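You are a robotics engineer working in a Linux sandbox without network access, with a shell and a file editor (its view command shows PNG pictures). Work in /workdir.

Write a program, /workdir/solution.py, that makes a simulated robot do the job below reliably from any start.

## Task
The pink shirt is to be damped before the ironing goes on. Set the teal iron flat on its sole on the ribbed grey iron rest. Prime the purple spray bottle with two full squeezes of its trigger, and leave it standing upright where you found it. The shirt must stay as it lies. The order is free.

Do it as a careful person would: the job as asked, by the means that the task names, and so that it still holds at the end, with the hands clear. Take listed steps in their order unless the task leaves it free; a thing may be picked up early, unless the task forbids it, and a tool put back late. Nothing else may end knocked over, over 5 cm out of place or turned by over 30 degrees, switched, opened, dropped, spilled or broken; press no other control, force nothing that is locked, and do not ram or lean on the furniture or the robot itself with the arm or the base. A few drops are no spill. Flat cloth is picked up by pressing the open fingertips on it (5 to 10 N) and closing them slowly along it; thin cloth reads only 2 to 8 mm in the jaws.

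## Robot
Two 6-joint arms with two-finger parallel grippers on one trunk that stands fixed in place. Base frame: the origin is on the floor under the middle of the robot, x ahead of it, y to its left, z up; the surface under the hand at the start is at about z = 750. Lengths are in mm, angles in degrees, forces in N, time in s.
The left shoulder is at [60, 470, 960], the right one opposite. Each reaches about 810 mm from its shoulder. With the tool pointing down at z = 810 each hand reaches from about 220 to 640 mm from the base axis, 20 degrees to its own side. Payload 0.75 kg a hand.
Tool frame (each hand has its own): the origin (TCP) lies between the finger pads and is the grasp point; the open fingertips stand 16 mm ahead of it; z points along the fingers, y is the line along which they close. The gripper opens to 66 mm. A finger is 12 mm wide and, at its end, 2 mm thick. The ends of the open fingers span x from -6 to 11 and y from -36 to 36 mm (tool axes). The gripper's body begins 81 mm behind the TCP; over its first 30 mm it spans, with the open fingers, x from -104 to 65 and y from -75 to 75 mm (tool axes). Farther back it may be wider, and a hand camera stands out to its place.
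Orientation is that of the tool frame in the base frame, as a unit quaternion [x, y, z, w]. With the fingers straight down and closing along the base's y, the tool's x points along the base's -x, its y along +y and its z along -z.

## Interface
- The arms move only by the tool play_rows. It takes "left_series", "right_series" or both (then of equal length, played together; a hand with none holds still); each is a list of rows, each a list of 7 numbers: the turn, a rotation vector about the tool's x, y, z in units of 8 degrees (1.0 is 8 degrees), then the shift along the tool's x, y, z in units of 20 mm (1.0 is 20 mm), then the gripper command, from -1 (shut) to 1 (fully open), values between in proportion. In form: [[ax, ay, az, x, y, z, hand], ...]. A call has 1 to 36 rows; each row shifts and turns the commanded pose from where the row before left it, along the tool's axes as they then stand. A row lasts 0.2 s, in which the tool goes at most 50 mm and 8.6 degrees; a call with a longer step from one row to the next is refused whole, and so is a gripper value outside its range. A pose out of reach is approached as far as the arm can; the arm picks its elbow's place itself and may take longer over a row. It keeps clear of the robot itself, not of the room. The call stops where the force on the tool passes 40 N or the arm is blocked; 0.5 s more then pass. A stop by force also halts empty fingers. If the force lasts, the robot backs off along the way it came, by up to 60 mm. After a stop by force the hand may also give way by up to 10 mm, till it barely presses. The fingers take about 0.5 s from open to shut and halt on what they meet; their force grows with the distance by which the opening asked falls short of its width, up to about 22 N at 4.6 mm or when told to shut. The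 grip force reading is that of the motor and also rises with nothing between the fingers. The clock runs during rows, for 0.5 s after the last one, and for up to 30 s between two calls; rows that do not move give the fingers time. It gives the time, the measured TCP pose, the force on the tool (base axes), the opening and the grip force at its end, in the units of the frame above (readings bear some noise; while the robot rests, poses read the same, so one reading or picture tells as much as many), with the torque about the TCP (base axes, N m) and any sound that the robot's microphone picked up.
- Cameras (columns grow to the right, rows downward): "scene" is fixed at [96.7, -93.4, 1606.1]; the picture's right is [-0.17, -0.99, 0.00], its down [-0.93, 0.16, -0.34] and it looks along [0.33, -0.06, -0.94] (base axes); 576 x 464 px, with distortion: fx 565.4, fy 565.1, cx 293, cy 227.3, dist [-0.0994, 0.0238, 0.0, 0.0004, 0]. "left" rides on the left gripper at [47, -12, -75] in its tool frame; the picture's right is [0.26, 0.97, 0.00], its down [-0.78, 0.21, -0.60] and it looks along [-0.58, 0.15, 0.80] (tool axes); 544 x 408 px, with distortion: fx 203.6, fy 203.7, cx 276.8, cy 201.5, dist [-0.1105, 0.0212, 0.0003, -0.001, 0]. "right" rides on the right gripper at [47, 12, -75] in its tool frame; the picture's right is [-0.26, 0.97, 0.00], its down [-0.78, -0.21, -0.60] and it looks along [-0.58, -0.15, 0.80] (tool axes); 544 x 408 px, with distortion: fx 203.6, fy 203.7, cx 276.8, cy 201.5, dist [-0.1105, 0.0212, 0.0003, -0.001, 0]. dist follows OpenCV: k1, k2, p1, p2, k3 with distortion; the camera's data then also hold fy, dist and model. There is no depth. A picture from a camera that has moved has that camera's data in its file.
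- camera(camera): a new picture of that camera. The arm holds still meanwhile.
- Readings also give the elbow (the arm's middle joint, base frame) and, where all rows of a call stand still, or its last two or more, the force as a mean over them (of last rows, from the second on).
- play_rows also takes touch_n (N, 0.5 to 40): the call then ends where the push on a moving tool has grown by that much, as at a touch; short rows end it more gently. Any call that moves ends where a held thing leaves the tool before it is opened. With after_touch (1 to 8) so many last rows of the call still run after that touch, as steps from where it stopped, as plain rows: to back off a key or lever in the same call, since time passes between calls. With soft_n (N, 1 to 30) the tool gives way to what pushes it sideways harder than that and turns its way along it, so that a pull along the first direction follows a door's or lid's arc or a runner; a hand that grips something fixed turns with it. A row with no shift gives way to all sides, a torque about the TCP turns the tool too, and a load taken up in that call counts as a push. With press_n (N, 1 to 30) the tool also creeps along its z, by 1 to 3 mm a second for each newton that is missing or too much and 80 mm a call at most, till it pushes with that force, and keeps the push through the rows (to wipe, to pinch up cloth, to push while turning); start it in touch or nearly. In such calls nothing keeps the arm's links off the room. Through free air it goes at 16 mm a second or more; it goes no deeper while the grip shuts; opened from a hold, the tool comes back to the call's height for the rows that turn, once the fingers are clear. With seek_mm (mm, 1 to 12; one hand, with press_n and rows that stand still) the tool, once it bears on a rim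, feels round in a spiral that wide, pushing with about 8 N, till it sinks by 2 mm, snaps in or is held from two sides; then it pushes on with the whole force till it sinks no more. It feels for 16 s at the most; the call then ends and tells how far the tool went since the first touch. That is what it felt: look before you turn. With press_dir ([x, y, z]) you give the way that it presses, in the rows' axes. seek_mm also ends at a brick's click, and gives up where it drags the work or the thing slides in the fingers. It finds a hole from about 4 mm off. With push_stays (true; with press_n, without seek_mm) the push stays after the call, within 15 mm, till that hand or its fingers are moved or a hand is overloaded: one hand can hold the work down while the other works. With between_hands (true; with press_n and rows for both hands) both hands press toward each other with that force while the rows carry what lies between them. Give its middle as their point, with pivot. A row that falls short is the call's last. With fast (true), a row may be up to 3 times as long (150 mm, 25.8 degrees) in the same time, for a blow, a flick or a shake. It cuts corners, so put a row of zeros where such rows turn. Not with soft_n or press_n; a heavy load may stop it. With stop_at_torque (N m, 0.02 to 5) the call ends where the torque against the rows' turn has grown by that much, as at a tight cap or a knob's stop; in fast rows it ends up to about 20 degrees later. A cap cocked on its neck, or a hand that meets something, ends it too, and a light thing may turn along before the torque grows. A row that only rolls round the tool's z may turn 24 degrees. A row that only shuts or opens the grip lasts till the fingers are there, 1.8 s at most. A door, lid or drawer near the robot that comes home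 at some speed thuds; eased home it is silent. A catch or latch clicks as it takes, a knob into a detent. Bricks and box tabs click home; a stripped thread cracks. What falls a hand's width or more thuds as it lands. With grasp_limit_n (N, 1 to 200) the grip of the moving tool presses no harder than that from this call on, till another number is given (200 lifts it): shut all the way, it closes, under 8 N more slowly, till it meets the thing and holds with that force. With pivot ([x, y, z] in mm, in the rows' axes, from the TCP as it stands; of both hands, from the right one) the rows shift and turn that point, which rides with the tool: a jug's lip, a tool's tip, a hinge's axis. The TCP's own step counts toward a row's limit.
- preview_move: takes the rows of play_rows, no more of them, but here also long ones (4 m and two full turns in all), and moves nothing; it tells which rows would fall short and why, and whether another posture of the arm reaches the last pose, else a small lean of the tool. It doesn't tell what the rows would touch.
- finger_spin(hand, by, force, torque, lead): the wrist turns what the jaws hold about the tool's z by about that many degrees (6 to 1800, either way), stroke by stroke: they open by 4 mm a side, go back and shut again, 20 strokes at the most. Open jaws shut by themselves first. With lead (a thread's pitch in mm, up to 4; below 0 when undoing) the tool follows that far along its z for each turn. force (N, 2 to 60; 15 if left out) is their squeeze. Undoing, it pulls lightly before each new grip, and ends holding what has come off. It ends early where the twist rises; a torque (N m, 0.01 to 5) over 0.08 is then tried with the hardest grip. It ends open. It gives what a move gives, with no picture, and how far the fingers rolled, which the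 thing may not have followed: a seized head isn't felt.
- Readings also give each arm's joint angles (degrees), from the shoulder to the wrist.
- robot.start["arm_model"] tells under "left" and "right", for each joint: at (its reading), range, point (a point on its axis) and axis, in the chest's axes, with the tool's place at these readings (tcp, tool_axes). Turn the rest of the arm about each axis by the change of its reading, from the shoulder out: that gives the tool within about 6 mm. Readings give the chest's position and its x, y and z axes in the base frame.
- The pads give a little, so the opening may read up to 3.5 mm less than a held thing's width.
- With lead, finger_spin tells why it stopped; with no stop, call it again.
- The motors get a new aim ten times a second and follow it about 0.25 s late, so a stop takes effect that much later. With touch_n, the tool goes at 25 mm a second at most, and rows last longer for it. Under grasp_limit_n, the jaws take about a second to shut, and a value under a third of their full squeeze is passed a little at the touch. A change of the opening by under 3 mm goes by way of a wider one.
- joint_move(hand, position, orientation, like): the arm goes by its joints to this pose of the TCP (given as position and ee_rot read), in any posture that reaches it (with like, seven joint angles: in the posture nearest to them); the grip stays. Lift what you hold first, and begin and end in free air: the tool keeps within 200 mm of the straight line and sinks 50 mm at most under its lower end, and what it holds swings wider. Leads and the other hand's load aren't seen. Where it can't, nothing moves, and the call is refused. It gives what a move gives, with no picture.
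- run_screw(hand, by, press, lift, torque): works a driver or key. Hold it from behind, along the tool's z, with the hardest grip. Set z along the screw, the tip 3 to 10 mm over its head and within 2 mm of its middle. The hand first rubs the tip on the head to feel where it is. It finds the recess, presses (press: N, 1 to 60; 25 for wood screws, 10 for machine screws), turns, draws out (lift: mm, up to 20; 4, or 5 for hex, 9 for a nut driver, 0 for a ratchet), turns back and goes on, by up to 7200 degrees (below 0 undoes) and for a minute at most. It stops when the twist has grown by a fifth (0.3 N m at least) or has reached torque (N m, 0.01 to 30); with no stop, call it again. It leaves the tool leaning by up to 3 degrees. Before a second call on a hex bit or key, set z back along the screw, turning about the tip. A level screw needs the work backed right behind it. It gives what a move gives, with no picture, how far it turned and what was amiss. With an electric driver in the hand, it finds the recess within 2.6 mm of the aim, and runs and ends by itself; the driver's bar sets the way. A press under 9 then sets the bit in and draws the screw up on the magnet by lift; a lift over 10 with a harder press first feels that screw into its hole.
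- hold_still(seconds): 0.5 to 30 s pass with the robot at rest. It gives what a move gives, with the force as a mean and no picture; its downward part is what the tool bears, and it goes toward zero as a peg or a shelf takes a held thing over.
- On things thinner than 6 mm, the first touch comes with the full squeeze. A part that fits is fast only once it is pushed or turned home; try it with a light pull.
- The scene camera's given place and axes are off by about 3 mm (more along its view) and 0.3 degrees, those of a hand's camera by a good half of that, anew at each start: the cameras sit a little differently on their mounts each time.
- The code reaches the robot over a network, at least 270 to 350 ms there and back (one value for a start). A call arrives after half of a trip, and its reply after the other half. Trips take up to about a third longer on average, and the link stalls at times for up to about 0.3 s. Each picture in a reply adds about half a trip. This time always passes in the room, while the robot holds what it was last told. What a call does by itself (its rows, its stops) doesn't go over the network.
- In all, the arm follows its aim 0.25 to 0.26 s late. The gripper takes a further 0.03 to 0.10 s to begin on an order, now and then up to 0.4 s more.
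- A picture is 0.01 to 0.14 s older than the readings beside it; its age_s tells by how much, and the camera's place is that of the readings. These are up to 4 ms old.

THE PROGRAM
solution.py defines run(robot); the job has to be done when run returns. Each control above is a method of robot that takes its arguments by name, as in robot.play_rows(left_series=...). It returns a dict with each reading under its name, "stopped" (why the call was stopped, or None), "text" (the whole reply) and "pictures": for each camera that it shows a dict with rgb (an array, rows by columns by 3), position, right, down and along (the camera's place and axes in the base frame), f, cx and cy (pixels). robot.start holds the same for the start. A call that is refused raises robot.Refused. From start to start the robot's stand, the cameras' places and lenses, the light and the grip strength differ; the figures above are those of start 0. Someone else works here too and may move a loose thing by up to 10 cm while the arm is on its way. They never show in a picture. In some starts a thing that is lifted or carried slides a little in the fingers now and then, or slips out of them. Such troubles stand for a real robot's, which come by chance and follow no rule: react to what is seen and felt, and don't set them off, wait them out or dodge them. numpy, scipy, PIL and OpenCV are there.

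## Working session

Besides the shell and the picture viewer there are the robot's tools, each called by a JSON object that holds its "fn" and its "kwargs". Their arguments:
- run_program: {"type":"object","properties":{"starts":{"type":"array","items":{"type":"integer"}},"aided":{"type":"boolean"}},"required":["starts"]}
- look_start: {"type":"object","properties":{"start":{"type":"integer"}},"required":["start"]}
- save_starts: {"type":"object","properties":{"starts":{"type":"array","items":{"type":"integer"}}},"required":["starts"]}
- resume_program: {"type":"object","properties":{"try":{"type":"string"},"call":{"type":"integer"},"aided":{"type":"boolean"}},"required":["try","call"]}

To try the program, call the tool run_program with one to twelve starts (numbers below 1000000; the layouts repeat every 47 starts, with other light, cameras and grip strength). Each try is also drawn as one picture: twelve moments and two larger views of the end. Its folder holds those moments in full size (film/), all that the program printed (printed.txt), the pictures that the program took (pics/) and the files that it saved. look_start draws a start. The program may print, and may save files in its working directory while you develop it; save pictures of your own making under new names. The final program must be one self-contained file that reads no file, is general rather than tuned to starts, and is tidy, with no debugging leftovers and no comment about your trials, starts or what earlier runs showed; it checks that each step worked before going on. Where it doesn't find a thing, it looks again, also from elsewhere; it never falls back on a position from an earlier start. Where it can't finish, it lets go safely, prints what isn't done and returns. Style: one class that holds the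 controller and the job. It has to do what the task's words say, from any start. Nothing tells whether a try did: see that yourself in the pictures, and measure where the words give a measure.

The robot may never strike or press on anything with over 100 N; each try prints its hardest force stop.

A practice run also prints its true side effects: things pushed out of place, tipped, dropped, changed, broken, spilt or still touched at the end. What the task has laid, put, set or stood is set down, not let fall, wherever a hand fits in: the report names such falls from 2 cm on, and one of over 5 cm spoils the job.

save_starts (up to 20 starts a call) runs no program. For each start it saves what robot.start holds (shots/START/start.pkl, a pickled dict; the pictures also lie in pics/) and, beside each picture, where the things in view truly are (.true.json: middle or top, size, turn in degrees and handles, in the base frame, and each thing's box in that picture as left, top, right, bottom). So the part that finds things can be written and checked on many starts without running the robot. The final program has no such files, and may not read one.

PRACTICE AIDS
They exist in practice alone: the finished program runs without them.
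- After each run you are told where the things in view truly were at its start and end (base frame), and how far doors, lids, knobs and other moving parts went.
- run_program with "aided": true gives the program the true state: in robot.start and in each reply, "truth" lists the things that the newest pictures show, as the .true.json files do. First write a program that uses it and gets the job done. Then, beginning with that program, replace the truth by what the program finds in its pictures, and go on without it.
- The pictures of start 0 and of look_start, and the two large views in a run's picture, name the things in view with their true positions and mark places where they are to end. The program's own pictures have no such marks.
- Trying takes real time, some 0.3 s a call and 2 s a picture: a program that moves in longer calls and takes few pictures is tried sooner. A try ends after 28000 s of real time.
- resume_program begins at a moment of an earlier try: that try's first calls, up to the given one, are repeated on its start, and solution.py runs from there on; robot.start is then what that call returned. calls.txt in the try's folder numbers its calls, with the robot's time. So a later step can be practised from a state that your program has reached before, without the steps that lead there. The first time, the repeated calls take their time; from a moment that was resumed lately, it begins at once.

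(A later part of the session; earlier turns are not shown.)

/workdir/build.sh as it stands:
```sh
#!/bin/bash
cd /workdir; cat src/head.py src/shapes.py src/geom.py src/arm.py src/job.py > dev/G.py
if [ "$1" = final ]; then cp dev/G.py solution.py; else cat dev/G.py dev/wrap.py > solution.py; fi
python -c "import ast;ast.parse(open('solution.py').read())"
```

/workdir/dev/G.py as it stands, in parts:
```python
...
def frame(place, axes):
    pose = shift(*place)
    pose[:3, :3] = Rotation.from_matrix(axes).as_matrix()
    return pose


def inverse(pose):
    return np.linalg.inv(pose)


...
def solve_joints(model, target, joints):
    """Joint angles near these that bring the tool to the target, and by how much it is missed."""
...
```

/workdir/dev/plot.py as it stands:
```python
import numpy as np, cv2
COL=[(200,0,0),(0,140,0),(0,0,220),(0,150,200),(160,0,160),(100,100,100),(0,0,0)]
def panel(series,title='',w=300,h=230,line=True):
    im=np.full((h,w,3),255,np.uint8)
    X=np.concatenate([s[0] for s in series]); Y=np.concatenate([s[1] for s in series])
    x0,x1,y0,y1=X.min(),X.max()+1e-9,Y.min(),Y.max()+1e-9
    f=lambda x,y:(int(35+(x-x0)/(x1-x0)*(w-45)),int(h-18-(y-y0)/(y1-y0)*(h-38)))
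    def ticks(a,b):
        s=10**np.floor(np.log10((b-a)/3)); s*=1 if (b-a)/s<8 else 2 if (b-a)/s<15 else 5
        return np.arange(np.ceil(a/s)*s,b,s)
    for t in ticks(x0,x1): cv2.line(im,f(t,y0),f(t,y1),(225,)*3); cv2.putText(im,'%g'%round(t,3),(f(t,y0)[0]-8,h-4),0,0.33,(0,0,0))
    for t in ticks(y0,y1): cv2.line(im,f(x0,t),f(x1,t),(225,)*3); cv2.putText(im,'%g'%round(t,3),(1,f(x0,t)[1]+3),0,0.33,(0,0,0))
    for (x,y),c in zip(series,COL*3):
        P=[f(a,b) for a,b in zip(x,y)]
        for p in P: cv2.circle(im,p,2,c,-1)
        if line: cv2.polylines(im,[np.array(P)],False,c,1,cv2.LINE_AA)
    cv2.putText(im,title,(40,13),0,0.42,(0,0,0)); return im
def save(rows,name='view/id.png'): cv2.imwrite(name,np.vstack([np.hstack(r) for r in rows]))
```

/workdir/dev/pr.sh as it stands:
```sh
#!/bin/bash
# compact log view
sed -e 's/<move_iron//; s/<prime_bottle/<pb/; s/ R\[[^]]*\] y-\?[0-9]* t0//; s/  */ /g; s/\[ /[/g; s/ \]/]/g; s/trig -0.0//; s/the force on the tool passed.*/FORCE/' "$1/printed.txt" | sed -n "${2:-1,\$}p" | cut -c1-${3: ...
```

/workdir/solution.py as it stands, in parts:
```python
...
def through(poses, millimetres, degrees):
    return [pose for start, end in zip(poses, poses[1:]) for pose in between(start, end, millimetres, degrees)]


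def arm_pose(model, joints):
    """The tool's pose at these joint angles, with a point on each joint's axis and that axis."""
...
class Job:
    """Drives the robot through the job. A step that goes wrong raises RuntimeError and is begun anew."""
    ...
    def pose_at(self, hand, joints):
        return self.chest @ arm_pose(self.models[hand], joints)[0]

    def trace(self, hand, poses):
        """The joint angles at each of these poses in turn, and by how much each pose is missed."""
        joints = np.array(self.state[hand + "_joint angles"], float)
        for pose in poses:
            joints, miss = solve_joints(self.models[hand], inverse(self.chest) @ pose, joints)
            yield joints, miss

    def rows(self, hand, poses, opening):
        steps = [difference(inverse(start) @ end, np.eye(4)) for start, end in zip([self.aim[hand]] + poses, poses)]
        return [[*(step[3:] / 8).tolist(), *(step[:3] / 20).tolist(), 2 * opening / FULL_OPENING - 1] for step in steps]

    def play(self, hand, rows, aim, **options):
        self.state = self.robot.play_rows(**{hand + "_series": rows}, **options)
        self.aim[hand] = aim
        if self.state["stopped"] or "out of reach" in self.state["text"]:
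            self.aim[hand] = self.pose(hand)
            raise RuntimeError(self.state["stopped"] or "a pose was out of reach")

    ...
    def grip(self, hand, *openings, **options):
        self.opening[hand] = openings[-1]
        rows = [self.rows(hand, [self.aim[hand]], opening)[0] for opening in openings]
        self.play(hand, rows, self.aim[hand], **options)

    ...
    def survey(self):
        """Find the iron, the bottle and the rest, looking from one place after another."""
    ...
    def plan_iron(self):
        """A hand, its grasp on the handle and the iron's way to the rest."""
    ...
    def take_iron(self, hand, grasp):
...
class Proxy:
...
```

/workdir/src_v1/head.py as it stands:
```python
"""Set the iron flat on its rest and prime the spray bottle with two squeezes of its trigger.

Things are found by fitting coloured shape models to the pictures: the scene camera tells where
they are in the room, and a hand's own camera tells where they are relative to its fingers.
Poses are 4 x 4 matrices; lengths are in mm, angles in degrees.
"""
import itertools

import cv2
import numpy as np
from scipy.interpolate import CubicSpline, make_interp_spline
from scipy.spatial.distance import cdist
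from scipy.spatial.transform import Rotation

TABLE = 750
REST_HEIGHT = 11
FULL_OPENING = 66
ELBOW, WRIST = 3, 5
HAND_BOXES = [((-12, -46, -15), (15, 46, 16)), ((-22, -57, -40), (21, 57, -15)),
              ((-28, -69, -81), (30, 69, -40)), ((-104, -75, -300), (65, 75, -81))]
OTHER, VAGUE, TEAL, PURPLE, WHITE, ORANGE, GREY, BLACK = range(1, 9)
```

```bash
cd /workdir && dev/pr.sh runs/013_start0 9,125 | sed 's/ B\[450, 8, 862\] y-90 t0//' | grep -v -e "^PIC" -e "park" | cut -c1-190 | head -75
```

```text
PREVIEW every row is in reach
PLAN right [-20. 5. 180.] 7 [355.7 -237.1 779.] yaw 89.9 tilt 0.0
 . 16.3 take_iron r n17 [487.1 -145.1 945.8] F [-3 -2 -1] w 54.4 0.0 [31.2 31.3 68.4 17.3 71.8 30.6] I[460, -107, 817] y179 t6 z745  
 track [452.5 -99.1 766.] yaw 176.5 tilt 6.7 share 0.92 change [3.4 10.3 7. 2.4 0.3 -2.]
 . 19.2 settle<take_iron r n7 [491.6 -122.1 904.4] F [-12 -7 -4] w 54.4 0.1 [32.4 35. 70.8 20.6 63.1 30.5] I[460, -107, 817] y179 t6 z745  
 . 20.9 settle<take_iron r n4 [490. -124. 907.1] F [-13 -8 -5] w 54.4 0.1 [32.3 34.6 71. 20.6 63.8 30.4] I[460, -107, 817] y179 t6 z745  
 settled True [0.9 0.5 1.7 0.3 -0.4 -0.2] sag [-0.1 -1. 0.4 0.1 -0.6 -0.1]
 track [452.3 -100.5 765.5] yaw 176.3 tilt 6.8 share 0.88 change [-0.2 -1.4 -0.6 -0.1 0.1 -0.2]
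 . 23.8 settle<take_iron r n7 [492.7 -104.5 866.9] F [1 0 0] w 54.4 0.0 [34. 39.3 70.7 21. 58.1 30.6] I[460, -107, 817] y179 t6 z745  
 . 25.4 settle<take_iron r n4 [491.5 -108.8 864.8] F [6 5 0] w 54.4 0.0 [33.6 39.1 71.5 21.4 58.2 29.9] I[460, -107, 817] y179 t6 z745  
 settled True [-0.3 1. 1.7 0. -0. 0.] sag [-0.2 -1.4 0.8 0.3 -0.3 -0.3]
 track [451.5 -101.9 765.] yaw 176.1 tilt 7.5 share 0.85 change [-0.8 -1.4 -0.5 -0.1 0.8 -0.2]
 settled True [0.4 -0.4 0.6 -0. 0.8 -0.2] sag [-0.2 -1.4 0.8 0.3 -0.3 -0.3]
 . 28.1 take_iron r n4 [491.7 -108.7 865.] F [4 3 0] w 32.2 22.2 [33.6 39.1 71.5 21.4 58.1 30.] I[460, -107, 817] y178 t6 z745  
 track [451.5 -102.4 764.7] yaw 176.1 tilt 7.8 share 0.82 change [0. -0.6 -0.2 -0.1 0.3 -0.]
 . 31.6 settle<lift<carry_iron r n7 [492.2 -111. 865.6] F [-9 -5 0] w 32.2 22.8 [33.5 38.8 71.9 21.2 58. 30.] I[462, -110, 817] y178 t5 z746  ['stopped in row 7 (right hand): FORCE
 . 33.7 set_down r n6 [493.2 -111.9 864.9] F [10 7 -9] w 32.1 22.6 [33.2 38.4 73. 22. 56.5 29.2] I[462, -110, 816] y178 t6 z745  
 . 35.7 set_down r n6 [492.6 -111.9 865.] F [11 8 0] w 32.1 21.7 [33.4 38.6 72.4 21.1 57.3 29.3] I[462, -111, 817] y179 t6 z745  
 . 37.8 set_down r n6 [495.4 -110.7 864.5] F [1 0 -2] w 32.1 21.6 [33.4 39. 71.9 21.2 57.1 29.7] I[464, -110, 816] y178 t6 z745  
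 . 39.9 set_down r n6 [495. -109.9 862.4] F [6 3 0] w 30.8 22.1 [33.4 38.9 72.4 21.7 56.3 29.6] I[464, -110, 816] y178 t6 z745  
 . 41.6 set_down r n4 [495.2 -110.2 861.9] F [3 4 -5] w 30.5 22.1 [33.3 38.8 72.9 22.2 55.8 29.3] I[464, -110, 816] y178 t6 z745  
 . 43.7 set_down r n4 [495. -111.4 862.2] F [6 4 -4] w 53.8 0.0 [33.2 38.8 72.9 22.1 56.1 29.1] I[464, -110, 816] y178 t6 z745  
 . 46.1 withdraw r n8 [494.5 -132.4 913.] F [9 6 1] w 53.8 0.1 [31.1 32.8 73.4 21.7 61.7 28.8] I[464, -110, 816] y178 t6 z745  
 . 51.1 withdraw r n20 [295.7 -491.2 1088.9] F [-7 2 -6] w 65.8 0.2 [-5.9 -23.8 108.1 1. 94.5 -5.8] I[464, -110, 816] y178 t6 z745  
Setback: stopped in row 7 (right hand): FORCE
 settled True [1.3 -2.5 3.4 1.1 -0.3 0.1] sag [1. -0.3 -0.3 -0.9 0.1 1.2]
 settled True [4.3 1.2 1.1 -0.8 1.4 0.1] sag [1. 0.6 -0.8 -1. 0.7 1.1]
 search 3 [452.6 -112.6 760.6] yaw 177.9 tilt 5.9 share 0.85
 search 4 [446.5 -2.8 750.] yaw 89.4 tilt 0.1 share 0.96
 search 7 [355.5 -232.2 750.] yaw 89.9 tilt 0.0 share 0.60
PREVIEW every row is in reach
PLAN right [-20. 5. 180.] 7 [355.5 -237.2 779.] yaw 89.9 tilt 0.0
 . 60.0 take_iron r n17 [486.4 -145.4 951.8] F [-4 -1 -1] w 53.8 0.1 [31.3 31. 67.6 16.9 72.9 31.1] I[464, -110, 816] y178 t6 z745  
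 track [457.2 -102.1 764.2] yaw 176.1 tilt 6.2 share 0.90 change [4.6 10.5 3.6 2.2 -0.2 -2.]
 . 63.1 settle<take_iron r n8 [493.6 -122.7 906.8] F [1 1 -1] w 53.8 0.1 [32.4 34.8 70.8 20.2 62.9 30.5] I[464, -110, 816] y178 t6 z745  
 . 64.8 settle<take_iron r n4 [494. -125. 905.9] F [15 10 2] w 53.8 0.0 [32.1 34.7 71. 20.2 62.9 30.7] I[464, -110, 816] y178 t6 z745  
 settled True [0.3 -1.1 1.4 0.1 -0.1 0.1] sag [-0.1 -0.4 0.1 -0.1 -0.2 0.2]
 track [456.4 -103.8 764.4] yaw 175.8 tilt 6.4 share 0.88 change [-0.8 -1.7 0.2 0.1 0.2 -0.3]
 . 67.7 settle<take_iron r n7 [492.9 -110.7 865.9] F [-10 -5 -3] w 53.8 0.1 [33.4 39. 71.4 21.1 58.4 30.3] I[464, -110, 816] y178 t6 z745  
 settled True [1.8 -0.5 -0.3 0.1 -0.4 -0.1] sag [-0.2 -0.4 0.3 -0.1 -0.6 0.1]
 track [455.3 -105.2 764.3] yaw 175.7 tilt 8.4 share 0.82 change [-1. -1.3 -0.1 0.1 2.1 -0.1]
 . 70.1 settle<take_iron r n4 [496.3 -114. 863.7] F [-12 -8 -3] w 53.8 0.0 [32.6 40.2 69.7 22. 60.4 30.2] I[464, -110, 816] y178 t6 z745  
 settled True [1. 1.2 0.3 0. 0.1 0.1] sag [-0.1 -0.1 -0.3 -0.1 -0.3 0.1]
 . 72.0 take_iron r n4 [497.3 -112.6 864.] F [7 5 0] w 31.4 22.3 [32.7 40.2 69.7 22.1 59.8 30.1] I[465, -112, 816] y178 t5 z746  
 track [456.5 -106.8 763.9] yaw 175.2 tilt 8.2 share 0.85 change [1.2 -1.6 -0.4 -0.3 -0.1 -0.4]
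 . 75.6 settle<lift<carry_iron r n7 [499.5 -113.3 864.4] F [21 13 -10] w 31.2 22.2 [32.5 40.1 69.7 22. 59.5 29.7] I[468, -112, 816] y178 t5 z747  
 . 77.8 settle<lift<carry_iron r n7 [499.1 -113. 866.1] F [29 18 -14] w 31.1 21.8 [32.6 40. 69.6 22. 59.7 30.3] I[468, -112, 818] y177 t4 z749  
 . 80.6 settle<lift<carry_iron r n7 [498.3 -114.3 864.1] F [4 1 -4] w 31.1 21.6 [32.6 40. 70.1 21.8 59.5 30.2] I[466, -114, 817] y177 t5 z746  
 . 82.9 settle<lift<carry_iron r n7 [496.2 -112.4 864.4] F [5 4 -11] w 31.1 22.0 [32.8 39.9 70.1 22. 59.7 29.9] I[464, -112, 817] y178 t5 z747  
 settled False [3.5 1.4 18.3 1. -1.4 -0.3] sag [0.1 -5. -0.9 0.3 0.4 0.6]
 . 84.7 settle<carry_iron r n5 [495.7 -122.5 865.7] F [9 5 -11] w 30.9 21.9 [31.9 39.8 69.7 21.4 62.2 30.4] I[463, -123, 819] y177 t6 z746  
 . 86.6 settle<carry_iron r n5 [494.6 -121.4 864.5] F [1 0 -13] w 30.9 21.7 [31.9 39.8 70.2 22.2 61.7 29.9] I[462, -122, 817] y177 t6 z745  
 . 88.5 settle<carry_iron r n5 [494.8 -123.3 865.4] F [0 0 -12] w 30.9 22.1 [31.8 39.7 70. 21.8 62.1 30.3] I[463, -123, 818] y177 t6 z746  
 settled False [2.9 2.7 17. 1.1 -1.7 0.1] sag [0.1 -5. -0.9 0.4 0.1 0.5]
 track [454.2 -120.8 766.1] yaw 174.2 tilt 7.5 share 0.85 change [3.1 -1.6 -0.4 -1.1 -2.1 -0.6]
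 grasp change [-0.8 -0.2 -1.2 -0.8 -2.2 0.7]
 . 91.3 settle<carry_iron r n7 [477.9 -146.6 870.2] F [6 4 -12] w 30.9 21.8 [32.3 30.7 85.2 19.1 50.2 43.3] I[448, -139, 822] y162 t4 z754  
 . 93.3 settle<carry_iron r n5 [476.7 -149.8 869.5] F [8 6 -9] w 30.9 22.0 [32.1 30.7 85.2 18.8 50.9 43.3] I[447, -143, 822] y163 t5 z753  
 . 95.2 settle<carry_iron r n5 [477. -150.4 868.] F [3 3 -12] w 30.9 22.2 [32.1 30.6 85.7 18.9 50.2 43.6] I[447, -143, 820] y162 t4 z751  
 settled False [1.6 2.3 15. 0.7 -1.2 0.3] sag [0.1 -5. -0.8 0.3 0.3 0.6]
 track [441.1 -139.5 767.4] yaw 159.4 tilt 5.6 share 0.84 change [3. -2.5 -0.5 -1.6 -2.1 -0.5]
 grasp change [-0.9 -0.2 -1.1 -0.7 -2.5 0.6]
 . 98.1 settle<carry_iron r n7 [456.3 -175.4 873.8] F [9 7 -11] w 30.8 22.1 [33.1 23. 97.5 13.2 41.9 60.7] I[431, -161, 826] y148 t3 z760  
 . 99.7 settle<carry_iron r n4 [455. -175.6 872.9] F [4 4 -10] w 30.8 22.3 [33.2 22.9 97.8 12.9 41.6 61.] I[430, -162, 825] y148 t3 z759  
 . 101.6 settle<carry_iron r n5 [456.4 -175.1 874.6] F [11 6 -10] w 30.8 22.1 [33.2 22.8 97.5 12.8 41.7 61.1] I[431, -161, 827] y148 t3 z762  
 settled False [1.1 0.4 9. 0.4 -0.9 0.1] sag [0.1 -5. -0.6 -0.2 0.1 0.7]
 track [427. -157.4 773.5] yaw 144.9 tilt 4.1 share 0.83 change [3. -3.3 -0. -2. -1.8 -0.7]
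 grasp change [-0.4 -0.4 -1.6 -0.5 -2.6 0.8]
 . 104.5 settle<carry_iron r n7 [433.3 -200. 877.6] F [-5 -5 -11] w 30.8 21.7 [35.1 16.4 107.3 2.9 36.1 83.4] I[414, -181, 829] y133 t2 z768  
 . 106.2 settle<carry_iron r n4 [434.6 -200.6 878.1] F [7 6 -8] w 30.8 22.0 [34.9 16.4 107.2 3.1 35.9 83.] I[416, -182, 830] y133 t1 z769  
 . 107.9 settle<carry_iron r n4 [433.8 -202. 876.6] F [8 5 -8] w 30.8 21.8 [35. 16.3 107.6 2.8 35.7 83.5] I[415, -183, 828] y133 t1 z768  
 settled False [0.9 2.2 7.6 0.6 -0.7 0.2] sag [0.3 -5. -0.7 -0.2 0. 0.7]
 track [411.1 -178.4 774.3] yaw 130.1 tilt 3.8 share 0.86 change [1.6 -2.7 -0.2 -1.2 -0.6 -0.7]
 grasp change [0.8 -0.4 -0.6 -0.3 -1.3 0.8]
 . 110.8 settle<carry_iron r n7 [409.4 -222.7 877.5] F [1 -2 -12] w 30.8 22.2 [37.8 11.4 115.1 -9.8 33.7 109.9] I[398, -200, 829] y118 t1 z768  
```

```bash
cd /workdir && dev/pr.sh runs/013_start2 9,40 | sed 's/ B\[550, 58, 862\] y-90 t0//' | grep -v -e "^PIC" -e "park" | cut -c1-190;  grep -h "stopped in" runs/013_start2/calls.txt | head; tail -5 runs/013_start2/calls.txt | cut -c1-400
```

```text
PREVIEW every row is in reach
PLAN right [-30. 35. 180.] 7 [454.4 -183.8 779.] yaw 89.8 tilt 0.0
 . 19.2 take_iron r n20 [532.6 -95.3 930.1] F [-2 -2 0] w 54.0 0.1 [38.6 29.1 81.8 -0.8 30.5 51.6] I[560, -57, 817] y179 t6 z745  
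 track [553.5 -50.4 763.2] yaw 179.4 tilt 4.8 share 0.83 change [4.7 5.8 3. -0.7 -1.5 1.1]
 . 22.2 settle<take_iron r n8 [564.5 -67.3 895.4] F [0 1 -1] w 54.0 0.0 [38.7 39.2 71.7 -0.8 28.7 50.1] I[560, -57, 817] y179 t6 z745  
 . 23.8 settle<take_iron r n4 [565.9 -68.9 896.] F [11 6 0] w 54.0 0.1 [38.7 39.2 71.7 -2.2 28.7 51.5] I[560, -57, 817] y179 t6 z745  
 . 25.4 settle<take_iron r n4 [564.8 -68.2 897.8] F [1 0 -2] w 54.0 0.1 [38.7 38.9 71.8 -1.3 28.8 51.] I[560, -57, 817] y179 t6 z745  
 settled True [0.8 -0.3 1.3 -0.2 -0.4 0.2] sag [0. -0.8 0.1 -0.2 -0.5 0.1]
 track [551.6 -49.3 762.9] yaw 179.3 tilt 4.5 share 0.80 change [-1.9 1.2 -0.3 0.1 -0.2 -0.]
 . 28.2 settle<take_iron r n7 [586.8 -50. 866.4] F [-6 -7 -2] w 54.0 0.1 [38.9 47.2 62.9 -2.6 28.8 51.7] I[560, -57, 817] y179 t6 z745  
 settled True [-0.3 0.3 -1.5 0.2 0.4 -0.] sag [-0. -0.6 0. 0.4 -0.4 -0.2]
 track [551.2 -49.6 762.6] yaw 179.7 tilt 6.4 share 0.74 change [-0.3 -0.3 -0.3 -0.5 1.8 0.4]
 . 30.3 settle<take_iron r n4 [589.2 -47.6 864.1] F [-13 -8 -2] w 54.0 0.0 [38.5 49. 59. 0.9 32.7 48.8] I[560, -57, 817] y179 t6 z745  
 settled True [0.3 -1.3 -0.7 -0.2 -0.1 -0.2] sag [-0. -0.7 0.2 0. -0.5 0.1]
 . 32.5 take_iron r n4 [589.8 -48.7 864.] F [2 0 0] w 32.4 28.7 [38.4 49. 59. 0.5 32.8 49.2] I[560, -54, 817] y179 t6 z745  
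 track [553.6 -49.4 762.2] yaw 179.2 tilt 5.9 share 0.83 change [2.3 0.2 -0.4 -1.9 -1.2 -0.3]
 . 35.7 settle<lift<carry_iron r n7 [589.7 -49.2 864.4] F [12 9 -14] w 32.4 29.4 [38.5 49. 59. -0.1 33. 50.1] I[561, -54, 817] y178 t5 z746  
 . 38.0 settle<lift<carry_iron r n7 [589.9 -49. 865.7] F [8 6 -16] w 32.4 28.5 [38.5 48.9 59. 0. 32.9 49.6] I[561, -54, 817] y178 t4 z748  
 . 39.6 settle<lift<carry_iron r n7 [591. -48.3 867.9] F [9 7 0] w 32.4 29.1 [38.3 48.8 58.8 1.1 32.8 48.7] I[564, -52, 818] y177 t2 z754  ['stopped in row 5 (right hand): FORCE
 . 41.9 set_down r n6 [592.5 -49. 866.7] F [9 6 1] w 32.5 28.7 [38.1 48.7 59.6 1.9 31.4 48.1] I[565, -53, 818] y177 t3 z752  ['stopped in row 6 (right hand): FORCE
 . 43.1 move_iron r n1 [592.2 -48.6 866.6] F [6 6 1] w 53.4 0.0 [38.1 48.7 59.6 2.2 31.3 47.5] I[568, -54, 816] y176 t6 z745  
 . 45.8 withdraw r n9 [570.5 -66.9 951.7] F [5 3 -1] w 53.4 0.0 [37.8 34.7 71. 3.2 29. 46.] I[569, -54, 816] y176 t6 z745  
 . 50.9 withdraw r n21 [297.6 -491.8 1098.] F [-3 -1 -2] w 65.2 0.1 [-6.2 -23.8 106.3 1.1 95.3 -6.3] I[569, -54, 816] y176 t6 z745  
Setback: stopped in row 6 (right hand): FORCE
 settled True [2.3 0. 2.7 1.3 -0.2 0.1] sag [0.9 0.1 -0.6 -1. 0.1 0.8]
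 settled True [2.4 1.8 -8. -0.9 2.3 -0.2] sag [1. 0.3 -0.2 -0.8 0.5 1.5]
64 138.1 s play_rows
65 139.7 s play_rows
66 141.8 s play_rows
67 144.4 s play_rows
68 150.8 s play_rows
```

```bash
cd /workdir && cat > dev/e12.py <<'E'

def run(robot):
    global J
    J = Job(Proxy(robot)); J.survey(); hand, grasp, way = J.plan_iron(); J.take_iron(hand, grasp)
    q0, _ = next(J.trace(hand, [J.pose(hand)])); sag = J.sag[hand].copy(); print("sag", sag)
    def aim(d):
        A = through([J.aim[hand], J.pose_at(hand, q0 + sag + d)], 20, 8)
        try: J.play(hand, J.rows(hand, A + [A[-1]] * 2, 0), A[-1])
        except RuntimeError as e: print("STOP"); return False
        q, _ = next(J.trace(hand, [J.pose(hand)])); st = J.state
        pose, pts, axes = arm_pose(J.models[hand], q); F = np.array(st[hand + "_contact_force"])
        print("      d", d[[1, 3]], "moved", np.delete(q - q0, 2), "lag", np.delete(q0 + sag + d - q, 2), "tau@tcp", (np.cross(axes, pose[:3, 3] - pts) @ F / 1000)[[0, 1, 3]], "M", np.array(st[hand + "_moment"]) * 10)
        return True
    for s in list(np.arange(0, 7.1, 0.5)) + list(np.arange(6, -2.1, -1)):
        if not aim(np.array([0, -s, 0, -min(max(s, 0), 3) * 0.3, 0, 0, 0])): break
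    J.grip(hand, 54)
E
./build.sh; cat dev/e12.py >> solution.py
```

```text
(no output)
```

{"fn": "run_program", "kwargs": {"starts": [0,2], "aided": true}}

```text
start 0: the program ran to its end; ended at 43 s after 24 calls; force stops 1, the hardest at 40 N; side effects: none; picture: runs/014_start0/film.png
truly, at the start (base frame, mm): iron middle [460.0, -107.0, 817.0], turned 179.0 degrees; silicone iron rest middle [360.0, -230.0, 755.0], turned -90.0 degrees; linen spray trigger middle [450.0, 39.0, 930.0], turned to -0.0 degrees (shut 0.0, open 20.0); linen spray middle [450.0, 8.0, 862.0], turned -90.0 degrees; heat dial middle [475.0, -107.0, 817.0], turned to 0.0 degrees (shut 0.0, open 270.0); iron plug middle [310.0, -520.0, 755.0], turned 0.0 degrees; socket switch middle [382.0, -513.0, 752.0], turned to 12.0 degrees (shut -12.0, open 12.0); cord guard middle [602.0, -110.0, 842.0], turned to -10.0 degrees (shut -10.0, open 100.0)
truly, at the end (base frame, mm): iron middle [466.0, -111.0, 816.0], turned 177.0 degrees; silicone iron rest middle [360.0, -230.0, 755.0], turned -90.0 degrees; linen spray trigger middle [450.0, 39.0, 930.0], turned to -0.0 degrees (shut 0.0, open 20.0); heat dial middle [481.0, -112.0, 817.0], turned to 0.0 degrees (shut 0.0, open 270.0); cord guard middle [608.0, -119.0, 844.0], turned to -7.3 degrees (shut -10.0, open 100.0); linen spray middle [450.0, 8.0, 862.0], turned -90.0 degrees; phone middle [765.0, 98.0, 754.0], turned -87.0 degrees; iron cord middle [495.0, -462.0, 614.0]; pink long-sleeved shirt middle [853.0, -302.0, 754.0], its own corners [[572.0, 18.0, 758.0], [705.0, -776.0, 759.0], [1130.0, -397.0, 752.0], [1076.0, -88.0, 757.0]], 100% lying open
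truly, parts that move: linen spray trigger turns from 0 (shut) to 20 (open) degrees: -0 at the start, -0 to -0 on the way, -0 at the end; heat dial turns from 0 (shut) to 270 (open) degrees: 0 at the start, 0 to 0 on the way, 0 at the end; socket switch turns from -12 (shut) to 12 (open) degrees: 12 at the start, 12 to 12 on the way, 12 at the end; cord guard turns from -10 (shut) to 100 (open) degrees: -10 at the start, -10 to -7.3 on the way, -7.3 at the end
 [-2.  -1.4 -6. ] M [-2.5  3.8  0.5]
  . 34.2 aim<<module><_run_code<_run_module_as_main r n3 [ 491.2 -109.9  865.1] F [ 8  5 -6] w 32.0 22.1 [33.7 39.1 71.4 20.8 58.6 30.8]  I[460, -109, 817] y178 t6 z746 B[450, 8, 862] y-90 t0 R[360, -230, 755] y-90 t0 trig -0.0 
      d [-1.5 -0.4] moved [ 0.  -0.1  0.1 -0.3  0.1  0.1] lag [-0.1 -2.6  0.2  0.5 -0.5 -0.4] tau@tcp [-0.7  2.5 -0.9] M [-0.9  4.   0.1]
  . 35.8 aim<<module><_run_code<_run_module_as_main r n3 [ 491.5 -109.9  865.5] F [ -2   0 -11] w 32.0 21.8 [33.7 39.  71.3 20.8 58.5 30.6]  I[461, -109, 817] y178 t5 z747 B[450, 8, 862] y-90 t0 R[360, -230, 755] y-90 t0 trig -0.0 
      d [-2.  -0.6] moved [ 0.  -0.2  0.1 -0.3  0.1 -0.1] lag [-0.1 -3.1  0.1  0.6 -0.5 -0.2] tau@tcp [0.8 6.1 4.1] M [-0.7 -1.5 -0.2]
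  . 37.2 aim<<module><_run_code<_run_module_as_main r n3 [ 491.9 -110.8  866.6] F [ -2  -1 -13] w 32.0 22.3 [33.6 39.  71.2 20.6 58.9 30.6]  I[462, -110, 818] y178 t4 z749 B[450, 8, 862] y-90 t0 R[360, -230, 755] y-90 t0 trig -0.0 
      d [-2.5 -0.8] moved [-0.  -0.2 -0.1 -0.6  0.4  0.1] lag [-0.1 -3.5  0.1  0.8 -0.8 -0.3] tau@tcp [0.4 7.5 5. ] M [-1.4 -1.5 -0.4]
  . 38.8 aim<<module><_run_code<_run_module_as_main r n3 [ 494.1 -110.   867.7] F [ 26  18 -14] w 32.0 21.8 [33.6 38.9 71.1 20.6 58.2 30.6]  I[464, -108, 818] y178 t4 z751 B[450, 8, 862] y-90 t0 R[360, -230, 755] y-90 t0 trig -0.0 
      d [-3.  -0.9] moved [-0.1 -0.3 -0.1 -0.5 -0.1  0.1] lag [-0.  -4.  -0.   0.8 -0.2 -0.3] tau@tcp [-1.4  4.7 -4.8] M [-2.6  1.9  1.3]
  . 40.2 aim<<module><_run_code<_run_module_as_main r n3 [ 493.4 -110.   867.9] F [ 26  18 -16] w 32.0 22.2 [33.6 38.9 71.2 20.6 58.4 30.5]  I[464, -109, 818] y178 t4 z752 B[450, 8, 862] y-90 t0 R[360, -230, 755] y-90 t0 trig -0.0 
      d [-3.5 -0.9] moved [-0.1 -0.4  0.  -0.3 -0.1 -0.1] lag [-0.  -4.4 -0.2  0.6 -0.2 -0.1] tau@tcp [-1.5  6.  -4. ] M [-2.6  1.6  0.9]
  . 42.0 aim<<module><_run_code<_run_module_as_main r n3 [ 493.4 -111.1  867. ] F [-8 -6 -3] w 32.0 21.9 [33.6 38.9 71.2 20.3 58.5 30.5]  I[464, -110, 818] y178 t4 z751 B[450, 8, 862] y-90 t0 R[360, -230, 755] y-90 t0 trig -0.0 ['stopped in row 3 (right hand): the force on the tool passed its limit at 40 N (the readings are from after the stop); the commanded pose is now the measured one']
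STOP
  . 43.3 <module><_run_code<_run_module_as_main r n1 [ 493.3 -110.7  867.2] F [-6 -3 -2] w 54.3 0.0 [33.6 38.9 71.2 20.5 58.5 30.6]  I[466, -111, 816] y177 t6 z745 B[450, 8, 862] y-90 t0 R[360, -230, 755] y-90 t0 trig -0.0

start 2: the program ran to its end; ended at 48 s after 27 calls; force stops 1, the hardest at 40 N; side effects: none; picture: runs/014_start2/film.png
truly, at the start (base frame, mm): iron middle [560.0, -57.0, 817.0], turned 179.0 degrees; silicone iron rest middle [460.0, -180.0, 755.0], turned -90.0 degrees; linen spray trigger middle [550.0, 89.0, 930.0], turned to -0.0 degrees (shut 0.0, open 20.0); heat dial middle [575.0, -57.0, 817.0], turned to 0.0 degrees (shut 0.0, open 270.0); iron plug middle [410.0, -470.0, 755.0], turned 0.0 degrees; linen spray middle [550.0, 58.0, 862.0], turned -90.0 degrees; socket switch middle [482.0, -463.0, 752.0], turned to 12.0 degrees (shut -12.0, open 12.0); cord guard middle [702.0, -60.0, 842.0], turned to -10.0 degrees (shut -10.0, open 100.0)
truly, at the end (base frame, mm): iron middle [573.0, -56.0, 816.0], turned 175.0 degrees; silicone iron rest middle [460.0, -180.0, 755.0], turned -90.0 degrees; linen spray trigger middle [550.0, 89.0, 930.0], turned to -0.0 degrees (shut 0.0, open 20.0); heat dial middle [588.0, -58.0, 817.0], turned to 0.0 degrees (shut 0.0, open 270.0); linen spray middle [550.0, 58.0, 862.0], turned -90.0 degrees; cord guard middle [715.0, -68.0, 844.0], turned to -6.8 degrees (shut -10.0, open 100.0); phone middle [865.0, 148.0, 754.0], turned -87.0 degrees; iron cord middle [596.0, -412.0, 615.0]; socket switch middle [482.0, -463.0, 752.0], turned to 12.0 degrees (shut -12.0, open 12.0); pink long-sleeved shirt middle [953.0, -252.0, 754.0], its own corners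 [[672.0, 68.0, 758.0], [805.0, -726.0, 759.0], [1230.0, -347.0, 752.0], [1176.0, -38.0, 757.0]], 100% lying open
truly, parts that move: linen spray trigger turns from 0 (shut) to 20 (open) degrees: -0 at the start, -0 to -0 on the way, -0 at the end; heat dial turns from 0 (shut) to 270 (open) degrees: 0 at the start, 0 to 0 on the way, 0 at the end; socket switch turns from -12 (shut) to 12 (open) degrees: 12 at the start, 12 to 12 on the way, 12 at the end; cord guard turns from -10 (shut) to 100 (open) degrees: -10 at the start, -10 to -6.8 on the way, -6.8 at the end
  0.9 -0.7 -1.1] tau@tcp [-0.4  3.6 -0.7] M [-2.   3.5 -0.7]
  . 40.0 aim<<module><_run_code<_run_module_as_main r n3 [589.3 -49.1 864.2] F [ 9  7 -9] w 32.0 29.4 [38.5 48.8 59.5  0.2 32.4 50.1]  I[561, -55, 817] y178 t5 z747 B[550, 58, 862] y-90 t0 R[460, -180, 755] y-90 t0 trig -0.0 
      d [-2.5 -0.8] moved [-0.1  0.  -0.3  0.3  0.6 -0.3] lag [ 0.  -3.2 -0.3 -0.  -1.   0.2] tau@tcp [0.3 5.1 1. ] M [-2.9  1.1  0. ]
  . 41.4 aim<<module><_run_code<_run_module_as_main r n3 [590.  -48.3 866.3] F [ -4  -4 -15] w 32.3 28.7 [38.5 48.7 59.3  0.3 32.4 50. ]  I[564, -54, 818] y177 t3 z752 B[550, 58, 862] y-90 t0 R[460, -180, 755] y-90 t0 trig -0.0 
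      d [-3.  -0.9] moved [-0.1 -0.1 -0.4  0.1  0.4 -0. ] lag [-0.  -3.6 -0.3  0.1 -0.9 -0. ] tau@tcp [-0.  10.4  7.4] M [ 1.9 -4.  -0.4]
  . 42.9 aim<<module><_run_code<_run_module_as_main r n3 [590.8 -47.7 867.9] F [ 23  20 -13] w 32.3 29.0 [38.5 48.7 59.2  0.3 32.2 50. ]  I[566, -53, 819] y176 t2 z755 B[550, 58, 862] y-90 t0 R[460, -180, 755] y-90 t0 trig -0.0 
      d [-3.5 -0.9] moved [-0.1 -0.1 -0.6  0.3  0.4 -0.2] lag [ 0.  -4.1 -0.1 -0.1 -0.8  0.1] tau@tcp [ 0.5  5.9 -2.2] M [-3.5  3.   0.2]
  . 44.2 aim<<module><_run_code<_run_module_as_main r n3 [590.8 -47.8 868.4] F [ 13  12 -16] w 32.3 29.1 [38.4 48.6 59.2  0.3 32.3 50. ]  I[566, -53, 819] y176 t2 z756 B[550, 58, 862] y-90 t0 R[460, -180, 755] y-90 t0 trig -0.0 
      d [-4.  -0.9] moved [-0.1 -0.1 -0.6  0.3  0.4 -0.2] lag [ 0.  -4.5 -0.1 -0.1 -0.8  0.1] tau@tcp [0.5 9.5 2.5] M [ 1.7 -3.7 -0.1]
  . 45.6 aim<<module><_run_code<_run_module_as_main r n3 [590.7 -47.8 869. ] F [ 20  17 -20] w 32.3 28.7 [38.4 48.6 59.2  0.3 32.3 49.9]  I[566, -53, 819] y176 t2 z757 B[550, 58, 862] y-90 t0 R[460, -180, 755] y-90 t0 trig -0.0 
      d [-4.5 -0.9] moved [-0.1 -0.2 -0.6  0.3  0.5 -0.2] lag [ 0.  -5.  -0.1 -0.1 -0.9  0.1] tau@tcp [ 0.4 11.2  1.9] M [ 1.6 -3.4  0.1]
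  . 46.9 aim<<module><_run_code<_run_module_as_main r n3 [591.1 -48.3 869. ] F [10  7  1] w 32.1 29.0 [38.4 48.6 59.3  0.3 32.2 50.3]  I[567, -53, 819] y175 t2 z758 B[550, 58, 862] y-90 t0 R[460, -180, 755] y-90 t0 trig -0.0 ['stopped in row 3 (right hand): the force on the tool passed its limit at 40 N (the readings are from after the stop); the commanded pose is now the measured one']
STOP
  . 48.0 <module><_run_code<_run_module_as_main r n1 [590.8 -48.1 868.8] F [6 6 0] w 54.0 0.2 [38.4 48.6 59.3  0.5 32.2 49.7]  I[573, -56, 816] y175 t5 z745 B[550, 58, 862] y-90 t0 R[460, -180, 755] y-90 t0 trig -0.0
```

```bash
cd /workdir && cat > dev/id3.py <<'E'
import sys; sys.path.insert(0,'dev')
from G import *
import pickle
from plot import *
np.set_printoptions(precision=2, suppress=True, linewidth=200)
rows=[]
for r,run in enumerate(['011_start0','011_start1']):
    models,chest,D=pickle.load(open(f'runs/{run}/id.pkl','rb'))
    for c,(hand,k) in enumerate([('right',0),('right',1)]):
        d=[x for x in D if x[0]==hand and x[1]==k]; m=models[hand]
        q=[];qa=[];tau=[]
        for x in d:
            st=x[4]; P=frame(st[hand+'_position'],Rotation.from_quat(st[hand+'_ee_rot']).as_matrix())
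            q0=np.array(st[hand+'_joint angles']); a=solve_joints(m,inverse(chest)@P,q0)[0]; q.append(a); qa.append(solve_joints(m,inverse(chest)@x[3],q0)[0])
            pose,pts,axes=arm_pose(m,a); F=np.array(st[hand+'_contact_force']); M=np.array(st[hand+'_moment'])
            t=np.cross(axes,pts[5]-pts)@F/1000; t[4:]=(axes@M)[4:]; tau.append(t)
        q=np.array(q);qa=np.array(qa);tau=np.array(tau); n=np.arange(len(q))
        rows.append([panel([((qa-q)[:,j],tau[:,j])],f'{run} p{k} j{j} tau vs lag') for j in (0,1,3,5)]+[panel([(n,q[:,3]-q[0,3]),(n,qa[:,3]-qa[0,3]),(n,tau[:,3])],'elbow q, aim, tau',w=500)])
save(rows)
E
python dev/id3.py
```

```text
(no output)
```

View /workdir/view/id.png

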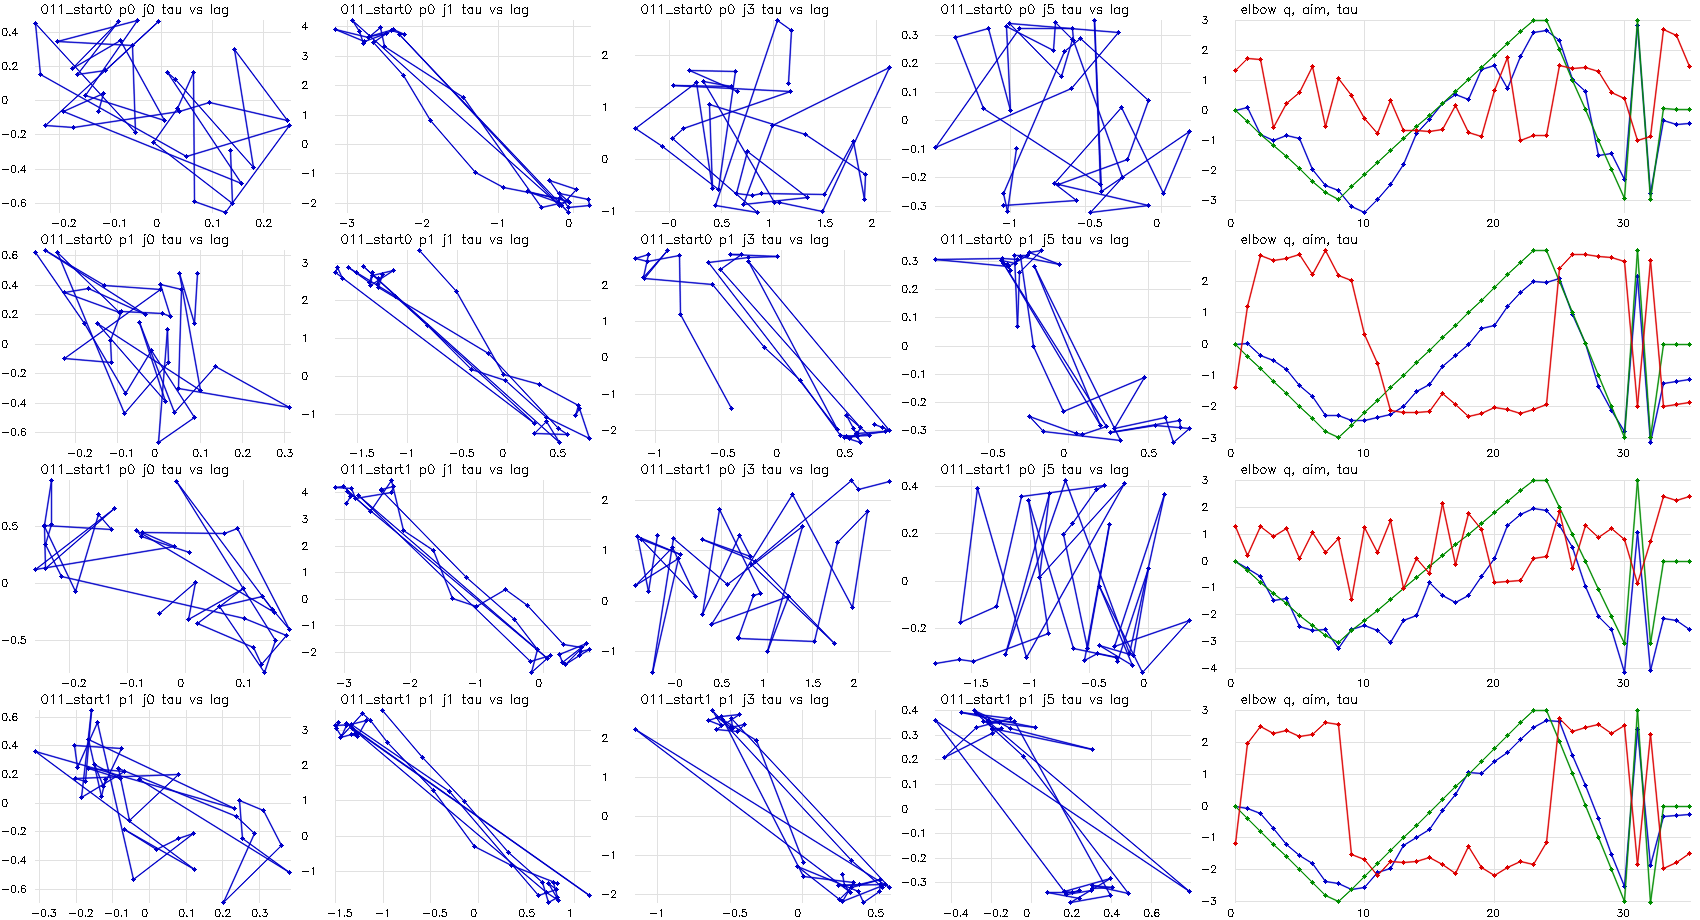

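```bash
cd /workdir; ls; ls dev src runs; cat build.sh; cat src/head.py; cat src/arm.py
```

```text
build.sh
dev
pics
runs
shots
solution.py
src
src_v1
start0
view
dev:
G.py
ba.pkl
ba.py
base.py
cal.py
cal_f.py
cal_o.py
calviews.pkl
col.py
crop.py
e1.py
e11.py
e12.py
e2.py
e3.py
e4.py
e5.py
e6.py
ev.py
fitted.txt
id1.py
id2.py
id3.py
jb.py
lib.py
plot.py
pr.sh
r2.py
r3.py
rect.py
sheet.py
showlog.py
t1.py
t10.py
t11.py
t2.py
t3.py
t4.py
t5.py
t6.py
t7.py
t8.py
t9.py
viz.py
wrap.py
zoom.py

runs:
003_start4
004_start6
005_start6
006_start9
007_start6
008_start6
009_start6
010_start0
010_start1
011_start0
011_start1
011_start4
012_start0
012_start1
013_start0
013_start1
013_start2
014_start0
014_start2

src:
arm.py
geom.py
head.py
job.py
shapes.py
shapes_draft.py
#!/bin/bash
cd /workdir; cat src/head.py src/shapes.py src/geom.py src/arm.py src/job.py > dev/G.py
if [ "$1" = final ]; then cp dev/G.py solution.py; else cat dev/G.py dev/wrap.py > solution.py; fi
python -c "import ast;ast.parse(open('solution.py').read())"
"""Set the iron flat on its rest and prime the spray bottle with two squeezes of its trigger.

Things are found by fitting coloured shape models to the pictures: the scene camera tells where
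they are in the room, and a hand's own camera tells where they are relative to its fingers.
Poses are 4 x 4 matrices; lengths are in mm, angles in degrees.
"""
import itertools

import cv2
import numpy as np
from scipy.interpolate import CubicSpline, make_interp_spline
from scipy.spatial.distance import cdist
from scipy.spatial.transform import Rotation

TABLE = 750
REST_HEIGHT = 11
FULL_OPENING = 66
SHOULDER, ELBOW, WRIST = 1, 3, 5
FRICTION = np.array([0.15, 1.15, 0, 0.5, 0.2, 0.3, 0.2])  # by this much each joint trails its aim
LOAD_SAG = np.array([0, 1.3, 0, 0.3, 0, 0, 0])  # what the iron's weight adds
MOST_SAG = np.array([1, 5, 0, 3, 3, 4, 2])
FINGER_BOXES = [((-5, 0, 8), (11, 4, 16)), ((-9, 1, -5), (13, 10, 8)), ((-15, 2, -22), (17, 16, -5)),
                ((-22, 3, -42), (21, 25, -22)), ((-28, 6, -81), (30, 36, -42))]
BODY_BOXES = [((-28, -69, -81), (30, 69, -62)), ((-104, -75, -200), (65, 75, -81)), ((30, -30, -110), (75, 30, -70))]
STANDING = (20, 20, 0.1, 0.1, 0.1, 10)  # the spread of the pose of a thing that stands on the table
OTHER, VAGUE, TEAL, PURPLE, WHITE, ORANGE, GREY, BLACK = range(1, 9)



def between(start, end, millimetres, degrees):
    """Poses along the straight way from start to end, no farther apart than this."""
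    step = difference(end, start)
    count = int(max(np.linalg.norm(step[:3]) / millimetres, np.linalg.norm(step[3:]) / degrees)) + 1
    return [moved(start, step * (i + 1) / count) for i in range(count)]


def through(poses, millimetres, degrees):
    return [pose for start, end in zip(poses, poses[1:]) for pose in between(start, end, millimetres, degrees)]


def arm_pose(model, joints):
    """The tool's pose at these joint angles, with a point on each joint's axis and that axis."""
    pose, points, axes = np.eye(4), [], []
    for point, axis, angle in zip(np.array(model["point"]), np.array(model["axis"]), joints - model["at"]):
        points.append(carry(pose, point))
        axes.append(pose[:3, :3] @ axis)
        pose = pose @ shift(*point) @ turn(*axis * angle) @ shift(*-point)
    return pose @ frame(model["tcp"], np.transpose(model["tool_axes"])), np.array(points), np.array(axes)


def solve_joints(model, target, joints):
    """Joint angles near these that bring the tool to the target, and by how much it is missed."""
    for _ in range(20):
        pose, points, axes = arm_pose(model, joints)
        error = difference(target, pose) * [1, 1, 1, 3, 3, 3]
        if np.linalg.norm(error) < 0.05:
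            break
        slopes = np.c_[np.radians(np.cross(axes, pose[:3, 3] - points)), 3 * axes]
        step = slopes @ np.linalg.solve(slopes.T @ slopes + 0.02 * np.eye(6), error)
        joints = joints + step * min(1, 20 / np.abs(step).max())
    return joints, np.linalg.norm(error)


def hand_clearance(tool, points, opening=FULL_OPENING):
    """The least distance from these points to the gripper."""
    points = carry(inverse(tool), points)
    points[:, 1] = np.abs(points[:, 1])
    spread = np.array([0, opening / 2, 0])
    boxes = [(low + spread, high + spread) for low, high in FINGER_BOXES] + BODY_BOXES
    return min(np.linalg.norm(points - np.clip(points, low, high), axis=1).min() for low, high in boxes)


def surface(shape, pose):
    return carry(pose, shape[0][::5].mean(1))
```

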